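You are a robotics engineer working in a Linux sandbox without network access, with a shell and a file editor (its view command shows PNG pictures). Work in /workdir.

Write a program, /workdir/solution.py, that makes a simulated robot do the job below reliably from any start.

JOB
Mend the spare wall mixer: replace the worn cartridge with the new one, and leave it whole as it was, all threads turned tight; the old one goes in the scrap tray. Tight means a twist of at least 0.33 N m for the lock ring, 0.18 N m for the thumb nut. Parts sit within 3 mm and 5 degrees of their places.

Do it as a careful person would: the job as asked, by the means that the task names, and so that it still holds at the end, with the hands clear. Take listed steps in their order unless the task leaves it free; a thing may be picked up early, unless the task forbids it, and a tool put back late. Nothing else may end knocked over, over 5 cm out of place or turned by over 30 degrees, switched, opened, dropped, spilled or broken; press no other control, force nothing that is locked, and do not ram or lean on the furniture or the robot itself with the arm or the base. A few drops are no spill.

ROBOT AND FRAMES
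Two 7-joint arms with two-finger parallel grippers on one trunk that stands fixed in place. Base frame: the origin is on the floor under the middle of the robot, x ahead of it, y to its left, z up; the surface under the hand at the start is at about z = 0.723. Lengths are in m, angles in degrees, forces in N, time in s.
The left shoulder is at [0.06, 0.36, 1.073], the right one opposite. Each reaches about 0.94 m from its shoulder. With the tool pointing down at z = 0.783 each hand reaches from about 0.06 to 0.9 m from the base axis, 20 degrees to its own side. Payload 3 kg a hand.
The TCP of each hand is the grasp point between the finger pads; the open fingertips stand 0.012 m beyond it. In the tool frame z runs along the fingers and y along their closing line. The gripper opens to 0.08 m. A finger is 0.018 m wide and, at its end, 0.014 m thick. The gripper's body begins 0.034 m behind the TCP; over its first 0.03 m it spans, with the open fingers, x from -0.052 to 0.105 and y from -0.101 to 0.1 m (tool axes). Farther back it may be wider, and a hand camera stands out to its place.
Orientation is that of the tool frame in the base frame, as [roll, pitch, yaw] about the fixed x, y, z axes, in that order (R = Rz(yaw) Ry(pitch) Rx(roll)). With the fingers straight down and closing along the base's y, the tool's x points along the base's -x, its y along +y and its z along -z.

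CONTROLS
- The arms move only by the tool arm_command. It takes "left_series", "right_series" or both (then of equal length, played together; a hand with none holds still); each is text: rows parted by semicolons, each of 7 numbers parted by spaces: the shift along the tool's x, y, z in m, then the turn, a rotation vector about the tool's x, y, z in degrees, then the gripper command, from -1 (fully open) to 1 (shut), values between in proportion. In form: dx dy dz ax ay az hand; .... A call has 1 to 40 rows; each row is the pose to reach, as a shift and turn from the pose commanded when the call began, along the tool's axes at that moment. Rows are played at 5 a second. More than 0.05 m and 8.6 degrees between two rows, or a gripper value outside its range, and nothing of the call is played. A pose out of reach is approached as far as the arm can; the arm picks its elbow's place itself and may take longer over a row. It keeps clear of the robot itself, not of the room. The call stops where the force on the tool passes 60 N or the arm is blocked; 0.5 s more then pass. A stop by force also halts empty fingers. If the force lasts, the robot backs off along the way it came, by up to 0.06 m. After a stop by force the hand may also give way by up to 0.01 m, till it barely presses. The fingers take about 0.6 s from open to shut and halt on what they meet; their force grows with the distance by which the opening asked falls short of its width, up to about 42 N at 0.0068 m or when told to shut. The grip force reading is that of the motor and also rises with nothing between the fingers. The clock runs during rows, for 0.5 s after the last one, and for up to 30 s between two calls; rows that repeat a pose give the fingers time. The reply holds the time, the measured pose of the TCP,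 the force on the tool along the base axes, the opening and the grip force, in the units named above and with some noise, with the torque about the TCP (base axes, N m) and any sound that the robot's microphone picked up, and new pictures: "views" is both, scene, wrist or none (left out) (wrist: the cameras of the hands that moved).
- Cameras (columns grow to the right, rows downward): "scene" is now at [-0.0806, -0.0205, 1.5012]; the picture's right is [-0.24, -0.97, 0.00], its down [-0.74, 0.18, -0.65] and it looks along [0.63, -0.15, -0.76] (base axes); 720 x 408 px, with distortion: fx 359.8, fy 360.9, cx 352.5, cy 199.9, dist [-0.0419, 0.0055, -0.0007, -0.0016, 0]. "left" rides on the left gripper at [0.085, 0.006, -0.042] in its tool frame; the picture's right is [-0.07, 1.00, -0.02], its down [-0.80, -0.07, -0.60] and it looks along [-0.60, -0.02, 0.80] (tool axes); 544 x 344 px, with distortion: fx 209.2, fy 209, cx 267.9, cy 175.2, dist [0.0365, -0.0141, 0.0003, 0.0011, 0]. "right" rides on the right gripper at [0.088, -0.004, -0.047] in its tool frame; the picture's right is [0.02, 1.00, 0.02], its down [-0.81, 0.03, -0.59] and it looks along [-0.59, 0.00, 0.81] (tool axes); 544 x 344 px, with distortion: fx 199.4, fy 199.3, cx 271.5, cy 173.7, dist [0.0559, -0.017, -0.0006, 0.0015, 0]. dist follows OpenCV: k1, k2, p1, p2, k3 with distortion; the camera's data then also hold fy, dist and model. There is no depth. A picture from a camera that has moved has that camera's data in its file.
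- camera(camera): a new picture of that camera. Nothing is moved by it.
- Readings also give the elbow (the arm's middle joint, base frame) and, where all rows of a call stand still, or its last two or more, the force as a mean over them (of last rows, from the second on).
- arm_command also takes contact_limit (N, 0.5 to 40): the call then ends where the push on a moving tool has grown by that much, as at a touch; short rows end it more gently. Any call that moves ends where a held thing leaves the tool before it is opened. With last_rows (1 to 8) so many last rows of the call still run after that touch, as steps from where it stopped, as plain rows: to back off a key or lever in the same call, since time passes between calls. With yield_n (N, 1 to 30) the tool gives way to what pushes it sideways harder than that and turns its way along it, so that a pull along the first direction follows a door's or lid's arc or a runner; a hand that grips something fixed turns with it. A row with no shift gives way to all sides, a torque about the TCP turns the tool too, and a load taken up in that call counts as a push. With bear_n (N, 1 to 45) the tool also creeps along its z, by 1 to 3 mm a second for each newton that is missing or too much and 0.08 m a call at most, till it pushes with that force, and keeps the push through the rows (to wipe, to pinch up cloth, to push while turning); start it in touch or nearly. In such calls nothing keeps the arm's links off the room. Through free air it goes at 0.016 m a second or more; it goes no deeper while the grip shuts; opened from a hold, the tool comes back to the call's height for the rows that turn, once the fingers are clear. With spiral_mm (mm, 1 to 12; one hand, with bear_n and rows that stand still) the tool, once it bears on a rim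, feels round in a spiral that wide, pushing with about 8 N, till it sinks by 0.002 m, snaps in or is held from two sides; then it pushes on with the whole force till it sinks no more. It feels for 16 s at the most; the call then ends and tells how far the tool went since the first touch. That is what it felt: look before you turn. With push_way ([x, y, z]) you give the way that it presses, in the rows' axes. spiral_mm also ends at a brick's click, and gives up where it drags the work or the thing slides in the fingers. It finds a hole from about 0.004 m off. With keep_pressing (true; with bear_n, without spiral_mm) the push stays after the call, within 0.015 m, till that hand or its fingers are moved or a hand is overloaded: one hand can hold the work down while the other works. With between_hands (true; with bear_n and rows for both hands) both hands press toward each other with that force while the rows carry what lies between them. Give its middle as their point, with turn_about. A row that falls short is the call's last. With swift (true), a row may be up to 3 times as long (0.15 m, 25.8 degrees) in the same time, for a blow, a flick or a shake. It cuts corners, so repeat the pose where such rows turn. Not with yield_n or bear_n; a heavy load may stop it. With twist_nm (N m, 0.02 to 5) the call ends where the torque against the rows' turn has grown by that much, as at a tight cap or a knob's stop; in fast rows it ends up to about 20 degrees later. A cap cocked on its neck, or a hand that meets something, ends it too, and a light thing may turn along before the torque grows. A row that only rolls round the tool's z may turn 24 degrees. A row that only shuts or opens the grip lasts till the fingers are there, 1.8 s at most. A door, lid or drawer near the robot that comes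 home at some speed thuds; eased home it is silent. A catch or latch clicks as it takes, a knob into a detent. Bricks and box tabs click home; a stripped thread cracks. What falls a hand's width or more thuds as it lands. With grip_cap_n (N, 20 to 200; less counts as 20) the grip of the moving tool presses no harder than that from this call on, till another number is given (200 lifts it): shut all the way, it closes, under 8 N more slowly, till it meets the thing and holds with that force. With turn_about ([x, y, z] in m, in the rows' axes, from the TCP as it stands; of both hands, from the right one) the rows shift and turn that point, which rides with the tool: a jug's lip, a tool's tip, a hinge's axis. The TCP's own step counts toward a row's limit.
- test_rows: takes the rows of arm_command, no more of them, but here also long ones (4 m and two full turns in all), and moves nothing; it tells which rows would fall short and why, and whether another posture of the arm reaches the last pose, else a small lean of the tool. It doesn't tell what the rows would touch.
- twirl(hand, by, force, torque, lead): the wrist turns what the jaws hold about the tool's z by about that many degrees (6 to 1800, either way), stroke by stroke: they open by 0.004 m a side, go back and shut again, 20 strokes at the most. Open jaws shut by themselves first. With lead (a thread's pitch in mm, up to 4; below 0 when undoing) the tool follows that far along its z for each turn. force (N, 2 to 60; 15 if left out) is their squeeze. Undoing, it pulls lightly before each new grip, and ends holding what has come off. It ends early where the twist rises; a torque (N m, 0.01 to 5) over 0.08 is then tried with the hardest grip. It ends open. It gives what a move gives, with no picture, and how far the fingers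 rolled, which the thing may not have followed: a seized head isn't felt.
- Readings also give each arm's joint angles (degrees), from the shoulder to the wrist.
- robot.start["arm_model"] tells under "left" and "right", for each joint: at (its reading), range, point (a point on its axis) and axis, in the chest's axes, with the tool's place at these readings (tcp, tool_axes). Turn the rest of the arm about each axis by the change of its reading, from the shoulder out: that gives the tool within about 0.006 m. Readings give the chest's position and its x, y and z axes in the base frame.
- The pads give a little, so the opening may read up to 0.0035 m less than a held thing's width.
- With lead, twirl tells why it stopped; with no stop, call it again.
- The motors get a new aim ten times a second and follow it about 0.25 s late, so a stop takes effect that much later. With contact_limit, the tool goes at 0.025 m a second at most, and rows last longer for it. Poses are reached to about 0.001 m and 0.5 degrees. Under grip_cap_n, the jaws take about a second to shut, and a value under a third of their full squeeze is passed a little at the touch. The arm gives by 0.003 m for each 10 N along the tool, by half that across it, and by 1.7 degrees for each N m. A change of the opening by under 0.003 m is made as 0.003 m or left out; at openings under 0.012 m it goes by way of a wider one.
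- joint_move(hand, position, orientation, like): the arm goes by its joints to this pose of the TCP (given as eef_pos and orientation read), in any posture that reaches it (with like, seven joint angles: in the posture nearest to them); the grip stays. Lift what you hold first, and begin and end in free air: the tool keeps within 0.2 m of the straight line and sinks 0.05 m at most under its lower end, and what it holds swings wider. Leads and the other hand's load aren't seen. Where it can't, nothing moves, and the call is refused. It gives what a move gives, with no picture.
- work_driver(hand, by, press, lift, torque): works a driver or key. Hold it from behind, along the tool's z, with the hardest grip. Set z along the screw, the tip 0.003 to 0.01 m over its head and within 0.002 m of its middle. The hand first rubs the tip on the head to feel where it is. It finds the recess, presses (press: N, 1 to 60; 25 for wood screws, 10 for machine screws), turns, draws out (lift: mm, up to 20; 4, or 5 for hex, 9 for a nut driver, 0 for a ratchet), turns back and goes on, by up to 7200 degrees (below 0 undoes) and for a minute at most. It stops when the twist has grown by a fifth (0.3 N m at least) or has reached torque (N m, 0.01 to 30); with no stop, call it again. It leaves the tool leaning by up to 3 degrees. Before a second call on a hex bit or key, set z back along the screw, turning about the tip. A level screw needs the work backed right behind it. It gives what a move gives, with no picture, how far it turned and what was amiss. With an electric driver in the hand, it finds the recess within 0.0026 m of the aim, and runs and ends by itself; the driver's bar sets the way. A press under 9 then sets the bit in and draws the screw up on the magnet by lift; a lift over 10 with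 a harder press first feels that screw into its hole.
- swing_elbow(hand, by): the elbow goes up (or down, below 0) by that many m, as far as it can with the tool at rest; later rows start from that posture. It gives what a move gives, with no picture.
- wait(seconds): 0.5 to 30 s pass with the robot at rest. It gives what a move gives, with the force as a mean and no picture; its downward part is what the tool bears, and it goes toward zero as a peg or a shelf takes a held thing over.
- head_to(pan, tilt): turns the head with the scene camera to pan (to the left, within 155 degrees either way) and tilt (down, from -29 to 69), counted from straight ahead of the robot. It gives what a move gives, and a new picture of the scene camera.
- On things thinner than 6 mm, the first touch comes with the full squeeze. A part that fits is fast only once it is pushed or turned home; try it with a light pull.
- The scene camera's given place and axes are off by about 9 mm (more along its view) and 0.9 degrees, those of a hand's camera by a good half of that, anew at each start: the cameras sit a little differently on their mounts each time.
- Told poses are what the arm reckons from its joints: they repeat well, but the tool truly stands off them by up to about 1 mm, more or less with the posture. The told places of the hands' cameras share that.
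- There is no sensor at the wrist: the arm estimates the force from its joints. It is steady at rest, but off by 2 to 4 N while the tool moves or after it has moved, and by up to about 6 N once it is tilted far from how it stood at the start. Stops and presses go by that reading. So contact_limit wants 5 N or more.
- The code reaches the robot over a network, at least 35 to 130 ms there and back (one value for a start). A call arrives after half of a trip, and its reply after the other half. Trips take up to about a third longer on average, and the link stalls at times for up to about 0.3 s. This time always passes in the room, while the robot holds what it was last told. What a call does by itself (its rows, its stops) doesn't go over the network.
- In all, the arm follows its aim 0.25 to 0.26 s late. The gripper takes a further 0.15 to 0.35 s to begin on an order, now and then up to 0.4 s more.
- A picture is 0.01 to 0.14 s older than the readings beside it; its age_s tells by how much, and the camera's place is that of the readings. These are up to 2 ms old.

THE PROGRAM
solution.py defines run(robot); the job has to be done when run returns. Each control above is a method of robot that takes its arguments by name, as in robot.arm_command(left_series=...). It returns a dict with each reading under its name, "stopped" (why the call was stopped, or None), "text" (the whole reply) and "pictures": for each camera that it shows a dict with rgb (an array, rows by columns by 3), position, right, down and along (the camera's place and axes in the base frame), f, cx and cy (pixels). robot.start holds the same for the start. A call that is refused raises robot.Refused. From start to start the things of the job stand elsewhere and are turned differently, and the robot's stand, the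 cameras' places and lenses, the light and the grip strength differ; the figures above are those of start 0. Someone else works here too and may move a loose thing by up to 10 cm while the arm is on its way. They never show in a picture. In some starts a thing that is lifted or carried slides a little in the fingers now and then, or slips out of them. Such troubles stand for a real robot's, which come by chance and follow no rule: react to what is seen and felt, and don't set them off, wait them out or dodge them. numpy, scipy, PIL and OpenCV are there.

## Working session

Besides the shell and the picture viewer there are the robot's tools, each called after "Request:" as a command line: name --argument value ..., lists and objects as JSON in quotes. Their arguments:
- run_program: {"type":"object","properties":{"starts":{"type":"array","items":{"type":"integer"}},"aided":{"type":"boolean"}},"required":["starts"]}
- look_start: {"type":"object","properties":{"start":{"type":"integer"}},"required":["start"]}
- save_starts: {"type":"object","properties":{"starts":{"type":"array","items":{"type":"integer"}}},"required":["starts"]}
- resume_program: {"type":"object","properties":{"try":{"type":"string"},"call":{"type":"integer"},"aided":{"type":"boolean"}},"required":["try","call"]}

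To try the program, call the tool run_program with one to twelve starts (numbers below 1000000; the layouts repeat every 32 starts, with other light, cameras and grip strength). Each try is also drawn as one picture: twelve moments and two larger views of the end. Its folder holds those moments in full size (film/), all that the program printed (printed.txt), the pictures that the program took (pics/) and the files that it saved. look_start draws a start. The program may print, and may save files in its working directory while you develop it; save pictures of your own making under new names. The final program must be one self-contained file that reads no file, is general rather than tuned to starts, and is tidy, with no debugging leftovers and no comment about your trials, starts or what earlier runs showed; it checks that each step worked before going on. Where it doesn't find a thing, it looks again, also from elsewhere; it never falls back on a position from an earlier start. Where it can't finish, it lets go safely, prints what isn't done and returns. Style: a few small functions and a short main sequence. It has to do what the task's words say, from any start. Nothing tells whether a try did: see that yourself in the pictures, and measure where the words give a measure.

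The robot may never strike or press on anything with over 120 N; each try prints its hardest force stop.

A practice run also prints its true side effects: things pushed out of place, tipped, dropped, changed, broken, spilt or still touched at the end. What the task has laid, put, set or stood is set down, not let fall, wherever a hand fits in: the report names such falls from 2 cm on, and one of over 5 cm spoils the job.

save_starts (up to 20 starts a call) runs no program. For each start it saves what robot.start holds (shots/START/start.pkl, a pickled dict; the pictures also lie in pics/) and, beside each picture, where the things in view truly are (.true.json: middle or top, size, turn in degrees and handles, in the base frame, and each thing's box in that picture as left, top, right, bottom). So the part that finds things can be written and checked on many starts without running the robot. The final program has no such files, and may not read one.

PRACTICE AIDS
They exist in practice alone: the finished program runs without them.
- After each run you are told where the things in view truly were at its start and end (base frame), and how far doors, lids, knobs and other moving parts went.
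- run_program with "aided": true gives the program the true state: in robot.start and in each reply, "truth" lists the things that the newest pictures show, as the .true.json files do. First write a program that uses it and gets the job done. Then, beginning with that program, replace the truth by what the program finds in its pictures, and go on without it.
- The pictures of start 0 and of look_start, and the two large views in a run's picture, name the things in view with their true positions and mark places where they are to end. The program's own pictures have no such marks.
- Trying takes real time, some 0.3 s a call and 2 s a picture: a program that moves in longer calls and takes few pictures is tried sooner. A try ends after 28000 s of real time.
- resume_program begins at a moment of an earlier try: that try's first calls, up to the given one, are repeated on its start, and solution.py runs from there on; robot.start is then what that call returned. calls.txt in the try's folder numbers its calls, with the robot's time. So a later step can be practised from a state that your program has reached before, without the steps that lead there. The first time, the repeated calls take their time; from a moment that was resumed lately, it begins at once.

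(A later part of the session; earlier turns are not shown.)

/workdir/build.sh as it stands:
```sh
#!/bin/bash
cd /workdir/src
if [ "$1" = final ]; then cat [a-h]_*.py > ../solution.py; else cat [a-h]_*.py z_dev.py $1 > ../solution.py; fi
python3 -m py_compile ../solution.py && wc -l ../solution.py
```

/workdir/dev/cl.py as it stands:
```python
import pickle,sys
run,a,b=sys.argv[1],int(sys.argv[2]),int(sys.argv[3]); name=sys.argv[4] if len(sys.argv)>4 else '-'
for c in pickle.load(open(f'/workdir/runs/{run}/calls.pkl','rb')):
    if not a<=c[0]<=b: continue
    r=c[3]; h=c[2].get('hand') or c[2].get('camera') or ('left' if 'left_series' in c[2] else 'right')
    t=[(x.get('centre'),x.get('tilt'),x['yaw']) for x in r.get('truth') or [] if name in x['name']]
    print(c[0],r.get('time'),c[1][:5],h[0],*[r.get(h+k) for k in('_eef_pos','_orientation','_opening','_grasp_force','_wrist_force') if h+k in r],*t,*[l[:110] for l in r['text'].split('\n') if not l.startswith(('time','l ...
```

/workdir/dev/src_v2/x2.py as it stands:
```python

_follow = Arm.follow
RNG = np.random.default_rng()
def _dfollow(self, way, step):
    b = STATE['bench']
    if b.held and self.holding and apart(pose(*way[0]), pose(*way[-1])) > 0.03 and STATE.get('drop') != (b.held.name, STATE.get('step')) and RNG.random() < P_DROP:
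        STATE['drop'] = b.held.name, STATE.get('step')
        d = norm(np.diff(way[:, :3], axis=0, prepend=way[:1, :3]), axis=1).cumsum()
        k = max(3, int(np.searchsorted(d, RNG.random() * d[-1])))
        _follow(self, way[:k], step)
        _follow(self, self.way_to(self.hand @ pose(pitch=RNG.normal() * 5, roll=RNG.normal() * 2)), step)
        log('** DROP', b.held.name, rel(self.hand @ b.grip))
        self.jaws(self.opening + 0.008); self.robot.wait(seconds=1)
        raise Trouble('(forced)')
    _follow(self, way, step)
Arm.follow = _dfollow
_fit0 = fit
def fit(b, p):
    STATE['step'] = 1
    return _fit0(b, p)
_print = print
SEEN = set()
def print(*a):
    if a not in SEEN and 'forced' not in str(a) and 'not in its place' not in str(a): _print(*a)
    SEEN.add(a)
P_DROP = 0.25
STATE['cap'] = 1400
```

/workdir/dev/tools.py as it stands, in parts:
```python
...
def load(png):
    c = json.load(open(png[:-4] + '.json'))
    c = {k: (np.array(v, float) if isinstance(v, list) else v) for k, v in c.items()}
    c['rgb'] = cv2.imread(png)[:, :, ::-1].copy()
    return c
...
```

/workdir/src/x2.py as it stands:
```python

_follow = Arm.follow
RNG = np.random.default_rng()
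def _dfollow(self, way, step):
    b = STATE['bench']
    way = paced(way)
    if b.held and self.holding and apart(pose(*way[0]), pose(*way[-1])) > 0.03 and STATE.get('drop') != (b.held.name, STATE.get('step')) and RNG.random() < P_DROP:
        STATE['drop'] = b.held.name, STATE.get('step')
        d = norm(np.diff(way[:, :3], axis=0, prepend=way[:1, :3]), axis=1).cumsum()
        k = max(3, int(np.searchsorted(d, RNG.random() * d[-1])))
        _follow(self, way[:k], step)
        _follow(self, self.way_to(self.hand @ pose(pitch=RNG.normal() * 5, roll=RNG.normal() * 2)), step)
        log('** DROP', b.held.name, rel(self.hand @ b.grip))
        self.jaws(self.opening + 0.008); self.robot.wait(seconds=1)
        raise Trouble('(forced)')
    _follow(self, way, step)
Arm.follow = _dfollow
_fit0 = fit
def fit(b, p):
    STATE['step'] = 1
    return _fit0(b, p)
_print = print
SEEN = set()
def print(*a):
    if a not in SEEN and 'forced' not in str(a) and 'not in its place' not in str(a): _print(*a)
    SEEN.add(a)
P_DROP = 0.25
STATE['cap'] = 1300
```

```bash
cd /workdir && sed -i 's/P_DROP = 0.25/P_DROP = 0.4/' src/x2.py && ./build.sh x2.py
```

```text
1443 ../solution.py
```

Request:
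run_program --starts '[0,1,2,3,11,15,17,19,22,24]' --aided true

```text
start 0: the program ran to its end; ended at 2316 s after 1302 calls; force stops 0; side effects: none; picture: runs/030_start0/film.png
truly, at the start (base frame, m): new cartridge middle [0.553, -0.01, 0.76], turned -176.0 degrees; cover sleeve middle [0.647, 0.049, 0.81], turned -96.0 degrees; mixer lever middle [0.612, 0.053, 0.837], turned -96.0 degrees; thumb nut middle [0.647, 0.049, 0.857], turned 34.0 degrees; scrap top [0.615, -0.297, 0.727], turned -96.0 degrees; scrap tray middle [0.615, -0.297, 0.737], turned -96.0 degrees
truly, at the end (base frame, m): new cartridge middle [0.432, -0.07, 0.76], turned -96.0 degrees; cover sleeve middle [0.464, 0.228, 0.74], turned -96.0 degrees; mixer lever middle [0.595, 0.276, 0.734], turned -96.0 degrees; lock ring middle [0.446, 0.051, 0.736], turned 116.0 degrees; thumb nut middle [0.496, 0.346, 0.735], turned -98.0 degrees; worn cartridge middle [0.609, -0.295, 0.764], turned -125.0 degrees; scrap top [0.615, -0.297, 0.727], turned -96.0 degrees; scrap tray middle [0.615, -0.297, 0.737], turned -96.0 degrees
Setback: no grip on the new cartridge serves.
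                                  ^^^^^^^^^^^^^^^^^^^^^^^^^^^^^^^^^^^^
RuntimeError: too many calls

calls 1302 time 2316.1 cpu 194

start 1: the program ran to its end; ended at 1807 s after 812 calls; force stops 0; side effects: none; picture: runs/030_start1/film.png
truly, at the start (base frame, m): new cartridge middle [0.764, -0.144, 0.767], turned -176.0 degrees; cover sleeve middle [0.711, 0.023, 0.823], turned -102.0 degrees; mixer lever middle [0.674, 0.031, 0.852], turned -102.0 degrees; thumb nut middle [0.711, 0.023, 0.876], turned 26.0 degrees; scrap top [0.588, -0.141, 0.73], turned 125.0 degrees; scrap tray middle [0.588, -0.141, 0.74], turned 125.0 degrees
truly, at the end (base frame, m): cover sleeve middle [0.711, 0.024, 0.823], turned -73.0 degrees; mixer lever middle [0.674, 0.03, 0.854], turned -101.0 degrees; thumb nut middle [0.711, 0.023, 0.874], turned 127.0 degrees; worn cartridge middle [0.586, -0.142, 0.771], turned -101.0 degrees; scrap top [0.588, -0.141, 0.73], turned 125.0 degrees
Setback: the part slipped out of the fingers.
The mixer is mended, and the worn cartridge is in the scrap tray.
calls 812 time 1806.5 cpu 137

start 2: the program ran to its end; ended at 1993 s after 843 calls; force stops 0; side effects: none; picture: runs/030_start2/film.png
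truly, at the start (base frame, m): new cartridge middle [0.681, -0.104, 0.763], turned -5.0 degrees; cover sleeve middle [0.674, 0.071, 0.813], turned -95.0 degrees; mixer lever middle [0.64, 0.074, 0.84], turned -95.0 degrees; thumb nut middle [0.674, 0.071, 0.859], turned -95.0 degrees; scrap top [0.649, -0.27, 0.73], turned -97.0 degrees; scrap tray middle [0.649, -0.27, 0.739], turned -97.0 degrees
truly, at the end (base frame, m): cover sleeve middle [0.675, 0.071, 0.813], turned -94.0 degrees; mixer lever middle [0.641, 0.074, 0.84], turned -96.0 degrees; thumb nut middle [0.674, 0.071, 0.859], turned 118.0 degrees; worn cartridge middle [0.642, -0.269, 0.767], turned -112.0 degrees; scrap top [0.649, -0.27, 0.73], turned -97.0 degrees
Setback: the part slipped out of the fingers.
The mixer is mended, and the worn cartridge is in the scrap tray.
calls 843 time 1993.3 cpu 355

start 3: the program ran to its end; ended at 1998 s after 903 calls; force stops 0; side effects: none; picture: runs/030_start3/film.png
truly, at the start (base frame, m): new cartridge middle [0.632, -0.002, 0.764], turned 5.0 degrees; cover sleeve middle [0.619, 0.199, 0.813], turned -81.0 degrees; mixer lever middle [0.585, 0.193, 0.839], turned -81.0 degrees; thumb nut middle [0.619, 0.199, 0.859], turned 157.0 degrees; scrap top [0.685, -0.131, 0.731], turned -77.0 degrees; scrap tray middle [0.685, -0.131, 0.74], turned -77.0 degrees
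truly, at the end (base frame, m): cover sleeve middle [0.62, 0.198, 0.813], turned -92.0 degrees; mixer lever middle [0.586, 0.193, 0.84], turned -81.0 degrees; thumb nut middle [0.619, 0.199, 0.858], turned 11.0 degrees; worn cartridge middle [0.681, -0.129, 0.743], turned -92.0 degrees; scrap top [0.685, -0.137, 0.731], turned -77.0 degrees
The mixer is mended, and the worn cartridge is in the scrap tray.
calls 903 time 1998.0 cpu 237

start 11: the program ran to its end; ended at 2091 s after 922 calls; force stops 0; side effects: none; picture: runs/030_start11/film.png
truly, at the start (base frame, m): new cartridge middle [0.682, 0.214, 0.749], turned -8.0 degrees; cover sleeve middle [0.751, 0.349, 0.8], turned -75.0 degrees; mixer lever middle [0.717, 0.34, 0.828], turned -75.0 degrees; thumb nut middle [0.751, 0.349, 0.848], turned 51.0 degrees; scrap top [0.769, 0.096, 0.716], turned 26.0 degrees
truly, at the end (base frame, m): cover sleeve middle [0.752, 0.349, 0.8], turned -93.0 degrees; mixer lever middle [0.718, 0.341, 0.828], turned -76.0 degrees; thumb nut middle [0.751, 0.349, 0.847], turned -103.0 degrees; worn cartridge middle [0.768, 0.092, 0.729], turned -75.0 degrees; scrap top [0.769, 0.096, 0.716], turned 26.0 degrees
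Setback: the part slipped out of the fingers.
The mixer is mended, and the worn cartridge is in the scrap tray.
calls 922 time 2090.9 cpu 262

start 15: the program ran to its end; ended at 1404 s after 624 calls; force stops 0; side effects: none; picture: runs/030_start15/film.png
truly, at the start (base frame, m): new cartridge middle [0.733, 0.009, 0.764], turned -67.0 degrees; cover sleeve middle [0.622, 0.172, 0.818], turned -80.0 degrees; mixer lever middle [0.586, 0.165, 0.845], turned -80.0 degrees; thumb nut middle [0.622, 0.172, 0.869], turned 133.0 degrees; scrap top [0.621, -0.121, 0.729], turned -139.0 degrees; scrap tray middle [0.621, -0.121, 0.739], turned -139.0 degrees
truly, at the end (base frame, m): cover sleeve middle [0.622, 0.171, 0.818], turned -80.0 degrees; mixer lever middle [0.587, 0.166, 0.847], turned -81.0 degrees; thumb nut middle [0.622, 0.172, 0.867], turned -178.0 degrees; worn cartridge middle [0.617, -0.123, 0.768], turned -79.0 degrees; scrap top [0.622, -0.121, 0.729], turned -139.0 degrees
The mixer is mended, and the worn cartridge is in the scrap tray.
calls 624 time 1403.6 cpu 86

start 17: the program ran to its end; ended at 2252 s after 1302 calls; force stops 0; side effects: none; picture: runs/030_start17/film.png
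truly, at the start (base frame, m): new cartridge middle [0.534, -0.05, 0.769], turned -109.0 degrees; cover sleeve middle [0.694, 0.078, 0.821], turned -100.0 degrees; mixer lever middle [0.658, 0.084, 0.85], turned -100.0 degrees; thumb nut middle [0.694, 0.078, 0.87], turned -12.0 degrees; scrap top [0.676, -0.234, 0.734], turned 124.0 degrees; scrap tray middle [0.676, -0.234, 0.744], turned 124.0 degrees
truly, at the end (base frame, m): new cartridge middle [0.492, 0.094, 0.769], turned -100.0 degrees; cover sleeve middle [0.678, 0.325, 0.747], turned -100.0 degrees; mixer lever middle [0.477, 0.198, 0.74], turned -100.0 degrees; lock ring middle [0.554, 0.307, 0.743], turned 168.0 degrees; thumb nut middle [0.491, 0.122, 0.742], turned -95.0 degrees; worn cartridge middle [0.67, -0.231, 0.773], turned -115.0 degrees; scrap top [0.677, -0.234, 0.734], turned 124.0 degrees; scrap tray middle [0.677, -0.234, 0.744], turned 124.0 degrees
Setback: no grip on the new cartridge serves.
                                  ^^^^^^^^^^^^^^^^^^^^^^^^^^^^^^^^^^^^
RuntimeError: too many calls

calls 1302 time 2252.2 cpu 198

start 19: the program ran to its end; ended at 2358 s after 1302 calls; force stops 0; side effects: the hand isn't clear of mx cartridge; picture: runs/030_start19/film.png
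truly, at the start (base frame, m): new cartridge middle [0.62, -0.237, 0.755], turned -74.0 degrees; cover sleeve middle [0.728, -0.03, 0.805], turned -105.0 degrees; mixer lever middle [0.695, -0.021, 0.832], turned -105.0 degrees; thumb nut middle [0.728, -0.03, 0.852], turned 62.0 degrees; scrap top [0.652, -0.364, 0.722], turned -100.0 degrees; scrap tray middle [0.652, -0.364, 0.731], turned -100.0 degrees
truly, at the end (base frame, m): new cartridge middle [0.419, -0.261, 0.755], turned -105.0 degrees; cover sleeve middle [0.509, -0.078, 0.734], turned -105.0 degrees; mixer lever middle [0.328, -0.209, 0.727], turned 154.0 degrees; lock ring middle [0.387, -0.245, 0.731], turned -146.0 degrees; thumb nut middle [0.554, 0.098, 0.727], turned 67.0 degrees; worn cartridge middle [0.648, -0.362, 0.759], turned -99.0 degrees; scrap top [0.652, -0.364, 0.722], turned -100.0 degrees; scrap tray middle [0.652, -0.364, 0.731], turned -100.0 degrees
Setback: the part slipped out of the fingers.
Setback: no grip on the new cartridge serves.
                                  ^^^^^^^^^^^^^^^^^^^^^^^^^^^^^^^^^^^^
RuntimeError: too many calls

calls 1302 time 2357.6 cpu 228

start 22: the program ran to its end; ended at 1471 s after 688 calls; force stops 0; side effects: mx cover is still touched; picture: runs/030_start22/film.png
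truly, at the start (base frame, m): new cartridge middle [0.787, -0.174, 0.752], turned 101.0 degrees; cover sleeve middle [0.743, 0.025, 0.803], turned -99.0 degrees; mixer lever middle [0.708, 0.03, 0.832], turned -99.0 degrees; thumb nut middle [0.743, 0.025, 0.851], turned -99.0 degrees; scrap top [0.702, -0.318, 0.718], turned -108.0 degrees; scrap tray middle [0.702, -0.318, 0.728], turned -108.0 degrees
truly, at the end (base frame, m): new cartridge middle [0.54, 0.036, 0.752], turned -99.0 degrees; cover sleeve middle [0.365, 0.518, 1.062], turned -89.0 degrees; mixer lever middle [0.523, 0.142, 0.724], turned -99.0 degrees; lock ring middle [0.598, 0.25, 0.727], turned 82.0 degrees; thumb nut middle [0.738, 0.247, 0.723], turned -100.0 degrees; worn cartridge middle [0.698, -0.318, 0.756], turned -94.0 degrees; scrap top [0.702, -0.318, 0.718], turned -108.0 degrees
Setback: the part slipped out of the fingers.
Setback: the new cartridge does not get to its place.
Setback: the left arm falls short.
Setback: row 1 steps farther than a row can; nothing moved.
Setback: the cover sleeve does not get to its place.
The mixer is not mended: the cover sleeve does not get to its place.
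calls 686 time 1471.4 cpu 121

start 24: the program ran to its end; ended at 2267 s after 1302 calls; force stops 0; side effects: none; picture: runs/030_start24/film.png
truly, at the start (base frame, m): new cartridge middle [0.657, 0.033, 0.764], turned -43.0 degrees; cover sleeve middle [0.772, 0.154, 0.813], turned -94.0 degrees; mixer lever middle [0.738, 0.156, 0.838], turned -94.0 degrees; thumb nut middle [0.772, 0.154, 0.859], turned 57.0 degrees; scrap top [0.788, -0.1, 0.731], turned 53.0 degrees; scrap tray middle [0.788, -0.1, 0.741], turned 53.0 degrees
truly, at the end (base frame, m): new cartridge middle [0.566, 0.088, 0.764], turned -92.0 degrees; cover sleeve middle [0.575, 0.207, 0.743], turned -94.0 degrees; mixer lever middle [0.732, 0.377, 0.737], turned -94.0 degrees; lock ring middle [0.691, 0.11, 0.74], turned -76.0 degrees; thumb nut middle [0.602, 0.325, 0.739], turned 93.0 degrees; worn cartridge middle [0.778, -0.1, 0.745], turned 82.0 degrees; scrap top [0.788, -0.1, 0.731], turned 53.0 degrees; scrap tray middle [0.788, -0.1, 0.741], turned 53.0 degrees; leaflet middle [1.012, 0.07, 0.866], turned -91.0 degrees
Setback: the part slipped out of the fingers.
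Setback: no grip on the new cartridge serves.
                                  ^^^^^^^^^^^^^^^^^^^^^^^^^^^^^^^^^^^^
RuntimeError: too many calls

calls 1302 time 2266.9 cpu 202
```

```bash
cd /workdir && for s in 0 24; do n=$(grep -m1 "fit new" runs/030_start$s/log.txt | awk '{print $1}'); W=150 dev/lg 030_start$s $n $((n+190)) | grep -v "{12}\|twirl\|FIT\|{6}\|fit_mixer\|{10}" | uniq | head -34; echo; done
```

```text
 339 762.8 fit new cartridge
 351 781.3 measure -> MEASURED new cartridge [-86.9 -69.8 1.2 -78.9 0. 0. ] tilt 0 TRUE@351 [-87.2 -68.7 -0.8] yaw -80 tilt 0 (3s)
 351 781.3 choose_grip -> None 
 351 781.3 park new cartridge
 351 781.3 choose_grip -> left [-86.9 -69.8 48.6 56.1 0. 0. ] w 17.1 
 363 801.3 grasp -> opening 15.5 
 363 801.3 set_down [-200. -140. 0. 0. 0. 0.]
 365 804.1 ** SLID new cartridge [0.1 0.2 0.3 0.1 3. ] open 15.5
 365 804.1 ** DROP new cartridge [-101.3 -79.7 15.2 -112.1 -2.8 -1. ]
 367 807.0 . wait {'seconds': 1} z 357.1 open 79.9 F [-1.3, 2.7, 0.3] 
 367 807.0 !! set_down (forced)
 367 807.0 !! park (forced)
 367 807.0 !! fit (forced)
 373 815.0 fit new cartridge
 381 826.9 measure -> False 
 381 826.9 search new cartridge
 397 852.6 measure -> MEASURED new cartridge [-111.8 -86. 12.5 -136.5 90. 0. ] tilt 90 TRUE@397 [-138.2 -110.1 -4.8] yaw -136 tilt 90 (4s)
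 397 852.6 tip_over new cartridge
 397 852.6 choose_grip -> left [-136.7 -109.6 19.3 43.5 -15. 0. ] w 24.5 
 406 869.0 grasp -> opening 23.4 
 406 869.0 set_down [-237.1 -179.6 2.1 -172.3 10. -0. ]
 421 896.0 measure -> MEASURED new cartridge [-237.5 -179.9 1.6 -140.9 0. 0. ] tilt 0 TRUE@421 [-236.8 -178.5 0.2] yaw -141 tilt 0 (8s)
 421 896.0 choose_grip -> None 
 421 896.0 park new cartridge
 421 896.0 choose_grip -> left [-237.5 -179.9 57.4 39.1 0. 0. ] w 8.1 
 430 916.9 grasp -> opening 7.9 
 430 916.9 set_down [-200. -140. 0. 0. 0. 0.]
 446 946.6 measure -> MEASURED new cartridge [-199.2 -140.6 1.3 0.9 0. 0. ] tilt 0 TRUE@446 [-201.5 -140.7 -0.8] yaw -0 tilt 0 (3s)
 446 946.6 choose_grip -> None 
 446 946.6 park new cartridge
 446 946.6 choose_grip -> left [-199.2 -140.6 57.1 0.9 0. 0. ] w 8.1 
 455 962.0 grasp -> opening 7.9 
 455 962.0 set_down [-200. -140. 0. 0. 0. 0.]
 470 985.5 measure -> MEASURED new cartridge [-200.1 -140.2 1.3 -0.9 0. 0. ] tilt 0 TRUE@470 [-202.5 -140.8 0.2] yaw -0 tilt 0 (3s)

 429 938.6 fit new cartridge
 443 956.8 measure -> MEASURED new cartridge [-106. -126.5 0.9 51.5 0. 0. ] tilt 0 TRUE@443 [-106.8 -127.9 -1.1] yaw 51 tilt 0 (3s)
 443 956.8 choose_grip -> None 
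 443 956.8 park new cartridge
 443 956.8 choose_grip -> left [-106. -126.5 56. -38.5 0. 0. ] w 7.9 
 452 970.5 grasp -> opening 7.5 
 452 970.5 set_down [-200. -80. 0. -0. 0. 0.]
 467 994.2 measure -> MEASURED new cartridge [-199.6 -80. 1. -1.8 0. 0. ] tilt 0 TRUE@467 [-201.1 -80. -1.1] yaw -0 tilt 0 (3s)
 467 994.2 choose_grip -> None 
 467 994.2 park new cartridge
 467 994.2 choose_grip -> left [-199.6 -80. 56.1 -1.8 0. 0. ] w 7.9 
 476 1008.0 grasp -> opening 7.7 
 476 1008.0 set_down [-200. -80. 0. -0. 0. 0.]
 491 1030.8 measure -> MEASURED new cartridge [-199.7 -79.9 0.9 -1.3 0. 0. ] tilt 0 TRUE@491 [-201.1 -80. -1.1] yaw 2 tilt 0 (3s)
 491 1030.8 choose_grip -> None 
 491 1030.8 park new cartridge
 491 1030.8 choose_grip -> left [-199.7 -79.9 56. -1.3 0. 0. ] w 7.9 
 500 1045.0 grasp -> opening 7.7 
 500 1045.0 set_down [-200. -80. 0. -0. 0. 0.]
 515 1067.7 measure -> MEASURED new cartridge [-199.7 -80.2 1.1 -0.6 0. 0. ] tilt 0 TRUE@515 [-201.1 -80. -1.1] yaw 2 tilt 0 (3s)
 515 1067.7 choose_grip -> None 
 515 1067.7 park new cartridge
 515 1067.7 choose_grip -> left [-199.7 -80.2 56.2 -0.6 0. 0. ] w 7.9 
 522 1080.1 grasp -> opening 7.5 
 522 1080.1 set_down [-200. -80. 0. -0. 0. 0.]
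 537 1103.3 measure -> MEASURED new cartridge [-200.3 -80.4 0.6 -2.3 0. 0. ] tilt 0 TRUE@537 [-202.1 -80. -1.1] yaw -0 tilt 0 (3s)
 537 1103.3 choose_grip -> None 
 537 1103.3 park new cartridge
 537 1103.3 choose_grip -> left [-200.3 -80.4 55.6 -2.3 0. 0. ] w 7.9 
 546 1116.9 grasp -> opening 7.7 
 546 1116.9 set_down [-200. -80. 0. -0. 0. 0.]
 561 1140.4 measure -> MEASURED new cartridge [-200.3 -80.5 1. -0.4 0. 0. ] tilt 0 TRUE@561 [-202.1 -80. -1.1] yaw 2 tilt 0 (3s)
 561 1140.4 choose_grip -> None 
 561 1140.4 park new cartridge
```

```bash
cd /workdir && n=$(grep -m1 "does not get" runs/030_start22/log.txt | awk '{print $1}'); W=230 dev/lg 030_start22 $((n-60)) $((n+140)) | grep -v "{12}\|twirl\|FIT\|fit_mixer\|{10}" | uniq | head -60; python3 dev/cl.py 030_start22 $((n-6)) $((n+4)) | cut -c1-330
```

```text
 333 812.1 ** MOVED worn cartridge since 182 [0.741, 0.025, 0.815] -99.0 -> [0.698, -0.318, 0.756] -94.0 0 hand [584. 99.4 731.9]
 333 812.1 grasp -> opening 52.0 
 333 812.1 set_down [-200. -40. 33.2 -150. 0. -180. ]
 335 816.0 ** SLID cover sleeve [0.2 0.3 -0.7 -0.8 -6. ] open 52.0
 335 816.0 ** DROP cover sleeve [-192.3 -12.6 47.9 -156.7 6.3 -176. ]
 337 819.2 . wait {'seconds': 1} z 367.1 open 79.9 F [0.2, 0.2, -0.8] 
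 337 819.2 !! set_down (forced)
 339 821.7 . {6} z 32.4 open 70.0 F [0.5, 0.9, -0.1] 
 350 840.5 measure -> MEASURED cover sleeve [-177.6 -13.6 32.3 -170.9 0. -180. ] tilt 180 TRUE@350 [-178.4 -14.8 0.2] yaw -97 tilt 180 (5s)
 350 840.5 choose_grip -> left [-177.6 -13.6 18. 9.1 0. 0. ] w 51.5 
 358 856.3 grasp -> opening 52.7 
 358 856.3 set_down [-200. -40. 33.2 180. 0. 180. ]
 360 861.0 . {6} z 18.1 open 52.7 F [0.2, 3.6, 2.0] TOUCH
 362 863.2 . {6} z 15.9 open 62.6 F [0.6, 2.7, -0.1] 
 366 869.2 fit new cartridge
 375 887.8 measure -> MEASURED new cartridge [73.7 -190.7 0.1 -160.8 0. 0. ] tilt 0 TRUE@375 [75.5 -189.9 0.2] yaw -160 tilt 0 (3s)
 375 887.8 choose_grip -> None 
 375 887.8 park new cartridge
 375 887.8 choose_grip -> right [73.7 -190.7 58.1 19.2 -10. 0. ] w 8.3 
 383 901.4 grasp -> opening 8.2 
 383 901.4 set_down [-200. -20. 0. 0. 0. 0.]
 385 910.4 ** MOVED cover sleeve since 384 [0.538, 0.017, 0.731] 155.0 -> [0.507, 0.058, 0.731] 167.0 180 hand [597.4 -116.9 786.5]
 386 911.6 . {6} z 75.7 open 8.2 F [-0.4, -0.7, 1.3] TOUCH
 386 911.6 !! set_down the new cartridge does not get to its place
 386 911.6 !! park the new cartridge does not get to its place
 386 911.6 !! fit the new cartridge does not get to its place
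 386 911.6 set_down [-200. -20. 0. 180. 0. 0.]
 389 920.9 . {6} z 58.5 open 8.2 F [-1.4, -0.5, -0.4] TOUCH
 391 923.2 . {6} z 57.1 open 18.0 F [-1.1, 0.3, 1.2] 
 395 928.6 fit new cartridge
 403 946.8 measure -> MEASURED new cartridge [-200.7 -18.6 0.4 176. 0. 0. ] tilt 0 TRUE@386 [-203. -18.8 17.2] yaw 0 tilt 1 (3s)
 403 946.8 choose_grip -> left [-200.7 -18.6 57.4 176. 0. 0. ] w 8.3 
 412 965.4 grasp -> opening 8.2 
 412 965.4 insert new cartridge
 418 976.0 !! insert the left arm falls short
 418 976.0 !! fit the left arm falls short
 418 976.0 set_down [-200. -20. 0. 0. 0. 0.]
 421 985.7 . {6} z 58.1 open 8.2 F [0.7, 0.6, 0.2] TOUCH
 423 987.8 . {6} z 55.9 open 18.0 F [0.2, 1.6, 0.3] 
 427 993.2 fit new cartridge
 434 1005.4 measure -> MEASURED new cartridge [-199.7 -20.4 0.9 0. 0. 0. ] tilt 0 TRUE@386 [-202.8 -18.1 17.7] yaw 0 tilt 1 (3s)
 434 1005.4 choose_grip -> left [-199.7 -20.4 57.9 0. 0. 0. ] w 8.3 
 443 1020.2 grasp -> opening 8.2 
 443 1020.2 insert new cartridge
 449 1030.1 !! insert the left arm falls short
 449 1030.1 !! fit the left arm falls short
 449 1030.1 set_down [-200. -20. 0. 0. 0. 0.]
 452 1039.6 . {6} z 57.9 open 8.2 F [0.5, 0.9, 0.8] TOUCH
 454 1041.7 . {6} z 56.1 open 18.0 F [0.4, 0.3, 1.5] 
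 458 1047.3 fit new cartridge
 465 1059.6 measure -> MEASURED new cartridge [-200.3 -20.8 1.3 0.4 0. 0. ] tilt 0 TRUE@386 [-202.4 -18.2 18.1] yaw 0 tilt 1 (3s)
 465 1059.6 choose_grip -> left [-200.3 -20.8 58.3 0.4 0. 0. ] w 8.3 
 472 1072.4 grasp -> opening 8.2 
 472 1072.4 insert new cartridge
 473 1075.7 . {} z 85.9 open 0.0 F [-0.6, 0.9, 0.8] the held thing left the tool; 
 473 1075.7 !! insert the part slipped out of the fingers
 473 1075.7 !! fit the part slipped out of the fingers
 475 1077.8 . {6} z 83.6 open 9.9 F [-0.3, 1.8, 2.0] 
 479 1083.4 fit new cartridge
 488 1097.6 measure -> False 
380 898.5 arm_c r [0.7853, -0.1735, 0.7718] [-179.9, 9.9, -169.8] 0.0282 0.0 [-0.2, -0.7, 0.4]
381 899.3 arm_c r [0.7847, -0.1746, 0.772] [-179.9, 10.0, -169.8] 0.0282 0.1 [-0.9, 0.2, 1.1]
382 900.2 arm_c r [0.7849, -0.1748, 0.772] [179.7, 10.2, -169.9] 0.0282 0.1 [-0.5, -0.4, -0.1]
383 901.4 arm_c r [0.7853, -0.1749, 0.7725] [179.7, 10.2, -169.9] 0.0082 47.6 [0.2, -0.2, 1.4]
384 906.5 arm_c r [0.5974, -0.1169, 0.7865] [179.7, 9.9, -72.9] 0.0082 47.1 [0.5, -0.7, 0.0]
385 910.4 arm_c r [0.5416, 0.0378, 0.7895] [179.8, 10.4, -8.9] 0.0082 46.8 [0.8, -2.5, 5.5]
386 911.6 arm_c r [0.5416, 0.0379, 0.7895] [179.9, 10.4, -9.0] 0.0082 46.6 [-0.4, -0.7, 1.3] stopped in row 3 (right hand): the force on the tool changed by as much as was asked; the commanded pose now l
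387 917.0 arm_c r [0.5421, 0.0368, 0.7873] [-179.9, 10.2, -167.3] 0.0082 46.9 [0.2, 0.0, 0.3]
388 918.2 arm_c r [0.5416, 0.0364, 0.7872] [179.3, 10.2, 170.7] 0.0082 46.9 [-0.1, 0.4, -1.0]
389 920.9 arm_c r [0.5417, 0.0373, 0.7723] [179.3, 10.2, 170.9] 0.0082 47.2 [-1.4, -0.5, -0.4] stopped in row 10 (right hand): the force on the tool changed by as much as was asked; the commanded pose now 
390 922.1 arm_c r [0.5417, 0.0372, 0.7723] [179.3, 10.2, 170.9] 0.018 0.0 [-1.0, -0.4, -0.3]
```

```bash
cd /workdir && python3 - <<'EOF'
import pickle
C={c[0]:c for c in pickle.load(open('/workdir/runs/030_start22/calls.pkl','rb'))}
for k in [300,*range(396,422),*range(440,450)]:
    r=C[k][3]
    if 'left_eef_pos' in r: print(k,r['left_eef_pos'],r['left_orientation'],r['left_joint angles'],r['left_elbow'],[l[50:190] for l in r['text'].split('\n') if 'out of reach' in l])
import pickle
s=pickle.load(open('/workdir/shots/0/start.pkl','rb'))
m=s['arm_model']['left']; print([j['range'] for j in (m['joints'] if isinstance(m,dict) and 'joints' in m else m)])
EOF
```

```text
300 [0.3583, 0.5178, 1.0795] [-179.8, -0.1, -179.6] [-0.4, -42.6, -24.6, 152.7, -17.5, 68.3, -12.0] [-0.099, 0.3929, 1.3559] []
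396 [0.3615, 0.5196, 1.0808] [179.7, 0.2, 179.7] [28.8, -58.0, -46.6, 150.0, -39.0, 80.2, 7.0] [-0.12, 0.527, 1.2879] []
397 [0.5403, 0.0381, 0.8267] [-179.8, -0.2, 56.0] [157.0, -49.5, -120.9, 116.4, -58.1, 50.6, -54.0] [0.3339, 0.399, 1.2459] []
399 [0.5423, 0.0378, 0.8295] [180.0, -0.1, -145.0] [157.8, -48.0, -122.1, 116.5, -55.9, 49.3, 103.7] [0.3309, 0.3948, 1.2519] []
400 [0.5422, 0.0397, 0.8287] [179.9, -0.3, -125.4] [163.5, -41.7, -129.3, 117.7, -47.5, 43.9, 118.8] [0.317, 0.3689, 1.2741] []
402 [0.5416, 0.0372, 0.8294] [-180.0, 0.0, 146.1] [153.7, -54.1, -116.4, 115.8, -62.9, 54.6, 38.1] [0.3411, 0.4171, 1.2289] []
404 [0.5409, 0.0385, 0.8214] [179.9, 0.0, -13.1] [147.9, -68.1, -107.6, 114.9, -76.0, 65.6, -116.7] [0.358, 0.454, 1.168] []
405 [0.541, 0.0388, 0.8213] [179.9, 0.0, -12.9] [147.9, -68.1, -107.6, 114.9, -76.0, 65.6, -116.5] [0.358, 0.454, 1.168] []
407 [0.5418, 0.0385, 0.8212] [179.9, 0.0, -12.9] [148.0, -68.2, -107.6, 114.8, -76.0, 65.7, -116.6] [0.3581, 0.454, 1.167] []
408 [0.5417, 0.0395, 0.7708] [179.9, 0.0, -12.9] [150.5, -71.5, -112.8, 113.0, -80.3, 62.3, -115.5] [0.3669, 0.446, 1.1431] []
409 [0.5414, 0.0385, 0.7718] [-179.8, 0.0, -13.3] [150.8, -71.3, -112.8, 112.9, -80.2, 62.7, -115.7] [0.367, 0.4451, 1.144] []
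410 [0.5411, 0.0384, 0.7707] [-179.8, 0.0, -13.2] [150.8, -71.4, -112.9, 112.9, -80.3, 62.6, -115.7] [0.3671, 0.4452, 1.143] []
411 [0.5414, 0.0394, 0.7714] [179.7, 0.0, -13.2] [150.4, -71.5, -112.7, 113.1, -80.3, 62.2, -115.9] [0.3672, 0.4471, 1.1431] []
412 [0.5414, 0.0395, 0.7712] [179.7, 0.0, -12.7] [150.4, -71.5, -112.8, 113.1, -80.3, 62.2, -115.4] [0.3672, 0.4471, 1.1431] []
413 [0.6811, 0.0283, 0.8477] [179.4, 0.0, 114.5] [163.4, -66.8, -116.4, 85.3, -63.3, 67.9, -7.5] [0.373, 0.3761, 1.1639] []
414 [0.7209, 0.0278, 0.8909] [179.6, -0.1, 151.6] [163.7, -88.3, -88.6, 71.9, -89.2, 92.1, 27.3] [0.3862, 0.37, 1.0839] ['rm can: row 9 (row 9: joint 1 at its end (1 is at the shoulder); short by 0.006 m and 5.0 degrees)']
416 [0.722, 0.0272, 0.89] [179.6, 0.0, 152.5] [163.9, -88.3, -88.7, 71.6, -89.1, 91.9, 28.0] [0.3859, 0.3689, 1.084] ['rm can: row 1 (row 1: joint 1 at its end (1 is at the shoulder); short by 0.01 m and 6.0 degrees)']
417 [0.7222, 0.0288, 0.8889] [-179.9, 0.1, 153.5] [163.4, -88.6, -88.7, 71.9, -89.0, 91.5, 29.0] [0.386, 0.3709, 1.0829] ['rm can: row 1 (row 1: joint 1 at its end (1 is at the shoulder); short by 0.01 m and 5.0 degrees)']
418 [0.7232, 0.0286, 0.8881] [-179.9, 0.1, 154.4] [163.6, -88.6, -88.8, 71.6, -89.0, 91.5, 29.6] [0.3861, 0.3697, 1.0831] ['rm can: row 1 (row 1: joint 1 at its end (1 is at the shoulder); short by 0.01 m and 5.0 degrees)']
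419 [0.5841, 0.0359, 0.7861] [179.6, -0.2, 167.1] [149.9, -82.4, -104.6, 104.9, -86.2, 74.4, 60.4] [0.3731, 0.4501, 1.0941] []
420 [0.5416, 0.0356, 0.7872] [179.6, 0.1, 171.2] [146.9, -81.6, -104.2, 112.9, -87.8, 74.1, 69.6] [0.3681, 0.4659, 1.0989] []
421 [0.5418, 0.0354, 0.7714] [179.6, 0.0, 171.2] [147.5, -82.4, -105.9, 112.1, -88.9, 72.9, 69.6] [0.3688, 0.463, 1.0931] []
440 [0.5413, 0.0364, 0.7716] [-179.7, -0.1, 170.9] [157.6, -59.4, -122.5, 113.5, -68.5, 50.9, 65.3] [0.3591, 0.4079, 1.196] []
441 [0.5423, 0.0359, 0.7713] [179.8, 0.4, 170.9] [157.2, -60.3, -121.7, 113.3, -70.2, 52.1, 66.2] [0.3599, 0.4099, 1.192] []
442 [0.5411, 0.0361, 0.7709] [179.8, -0.1, 171.4] [157.2, -60.4, -121.6, 113.3, -69.7, 52.4, 66.3] [0.36, 0.4102, 1.191] []
443 [0.5411, 0.0362, 0.7711] [-179.7, -0.1, 171.4] [156.9, -60.6, -121.5, 113.4, -69.7, 52.0, 66.2] [0.36, 0.412, 1.1911] []
444 [0.6871, 0.0269, 0.8795] [-179.7, -0.1, 171.4] [162.4, -67.6, -111.8, 83.1, -63.7, 72.7, 48.5] [0.373, 0.3792, 1.1649] []
445 [0.7207, 0.0265, 0.8909] [-179.9, -0.2, 171.0] [163.8, -87.2, -90.0, 71.6, -87.1, 90.9, 46.5] [0.3861, 0.3691, 1.088] ['rm can: row 5 (row 5: joint 1 at its end (1 is at the shoulder); short by 0.011 m and 0.0 degrees)']
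447 [0.7206, 0.0261, 0.8896] [-179.9, -0.2, 171.0] [163.8, -87.2, -90.1, 71.7, -87.1, 90.8, 46.5] [0.3861, 0.3691, 1.088] ['rm can: row 1 (row 1: joint 1 at its end (1 is at the shoulder); short by 0.033 m and 0.0 degrees)']
448 [0.7215, 0.0268, 0.8884] [-179.9, -0.2, 171.0] [163.9, -87.3, -90.2, 71.4, -87.2, 90.7, 46.3] [0.3861, 0.3679, 1.0879] ['rm can: row 1 (row 1: joint 1 at its end (1 is at the shoulder); short by 0.032 m and 0.0 degrees)']
449 [0.7218, 0.0269, 0.8874] [-179.9, -0.2, 171.0] [163.9, -87.4, -90.3, 71.4, -87.2, 90.6, 46.3] [0.386, 0.3679, 1.0868] ['rm can: row 1 (row 1: joint 1 at its end (1 is at the shoulder); short by 0.03 m and 0.0 degrees)']Traceback (most recent call last):
  File "<stdin>", line 8, in <module>
TypeError: string indices must be integers, not 'str'
```

```bash
cd /workdir && cat > dev/jt.py <<'EOF'
import pickle,glob,numpy as np,sys
np.set_printoptions(precision=0,suppress=True,linewidth=200)
for d in sorted(glob.glob('/workdir/runs/'+sys.argv[1])):
    try: C=pickle.load(open(d+'/calls.pkl','rb'))
    except: continue
    out=[]
    for h in ('left','right'):
        J=np.array([c[3][h+'_joint angles'] for c in C if h+'_joint angles' in c[3]]); n=[c[0] for c in C if h+'_joint angles' in c[3]]
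        bad=(abs(J[:,[0,2]])>100).any(1)
        if bad.any(): out.append(f'{h} first {n[bad.argmax()]} n={bad.sum()} min {J.min(0)[:3]} max {J.max(0)[:3]}')
    k=sum('out of reach' in c[3]['text'] for c in C)
    if out or k: print(d.split('/')[-1],'oor',k,*out)
EOF
python3 dev/jt.py '0[23][06789]_*'; python3 -c "
import pickle
s=pickle.load(open('/workdir/shots/0/start.pkl','rb')); print(str(s['arm_model']['left'])[:900])"
```

```text
026_start10 oor 35 left first 303 n=76 min [-81. -20. -63.] max [ 76.  99. 128.]
026_start12 oor 32 left first 360 n=44 min [-80. -37. -58.] max [ 66.  99. 123.]
026_start20 oor 0 right first 567 n=9 min [ -12.  -54. -146.] max [113.  65.  38.]
026_start21 oor 0 right first 766 n=73 min [  -7.  -71. -147.] max [160.  68.  25.]
026_start4 oor 9 left first 295 n=278 min [ -40.  -84. -147.] max [164.  84.  69.] right first 424 n=167 min [ -21.  -68. -147.] max [153.  56.  50.]
026_start5 oor 36 left first 346 n=64 min [-78. -14. -49.] max [ 64. 100. 127.]
026_start6 oor 0 right first 727 n=106 min [ -19.  -77. -147.] max [162.  64.  47.]
026_start9 oor 1
027_start6 oor 0 left first 555 n=2 min [ -51.  -53. -146.] max [113.  76.  66.]
027_start9 oor 1
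028_start13 oor 1 left first 612 n=47 min [-144.  -84.  -60.] max [ 65.  64. 130.]
028_start7 oor 0 left first 992 n=102 min [ -52.  -50. -147.] max [149.  84.  67.] right first 959 n=329 min [ -31.  -50. -147.] max [115.  70.  46.]
028_start8 oor 0 right first 711 n=476 min [-142.  -78.  -27.] max [ 48.  62. 145.]
029_start0 oor 7 left first 393 n=747 min [-126.  -91.  -52.] max [ 84.  55. 162.]
029_start15 oor 9 left first 184 n=651 min [-133.  -88.  -67.] max [ 98.  63. 165.] right first 854 n=341 min [ -15.  -53. -146.] max [114.  71.  40.]
029_start2 oor 0 left first 486 n=154 min [-125.  -84.  -72.] max [ 88.  73. 143.]
029_start22 oor 21 left first 476 n=350 min [ -42.  -99. -147.] max [164.  74.  59.] right first 399 n=220 min [ -11.  -75. -146.] max [156.  63.  40.]
029_start24 oor 1
030_start19 oor 0 right first 444 n=585 min [-134.  -59.  -24.] max [ 55.  58. 147.]
030_start22 oor 30 left first 397 n=225 min [ -40.  -99. -144.] max [164.  63.  60.]
030_start24 oor 1
{'at': [14.11, -2.15, 5.22, 125.91, 0.21, 56.23, 19.24], 'range': [[-164.0, 164.0], [-99.0, 99.0], [-164.0, 164.0], [6.0, 174.0], [-164.0, 164.0], [-33.0, 179.0], [-209.0, 119.0]], 'point': [[0.06, 0.36, 0.0], [0.06, 0.36, 0.0], [0.0485, 0.3629, 0.3158], [0.1263, 0.3356, 0.3189], [0.471, 0.2152, 0.174], [0.471, 0.2152, 0.174], [0.5541, 0.1863, 0.067]], 'axis': [[0.0, 0.0, -1.0], [0.2439, 0.9698, 0.0], [0.0363, -0.0091, -0.9993], [0.3311, 0.9436, 0.0034], [-0.785, 0.2734, 0.5559], [0.3292, 0.9443, 0.0004], [-0.0001, -0.0004, 1.0]], 'slides': [False, False, False, False, False, False, False], 'tcp': [0.5541, 0.1863, -0.033], 'tool_axes': [[-1.0, -0.0003, -0.0001], [-0.0003, 1.0, 0.0004], [0.0001, 0.0004, -1.0]]}
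```

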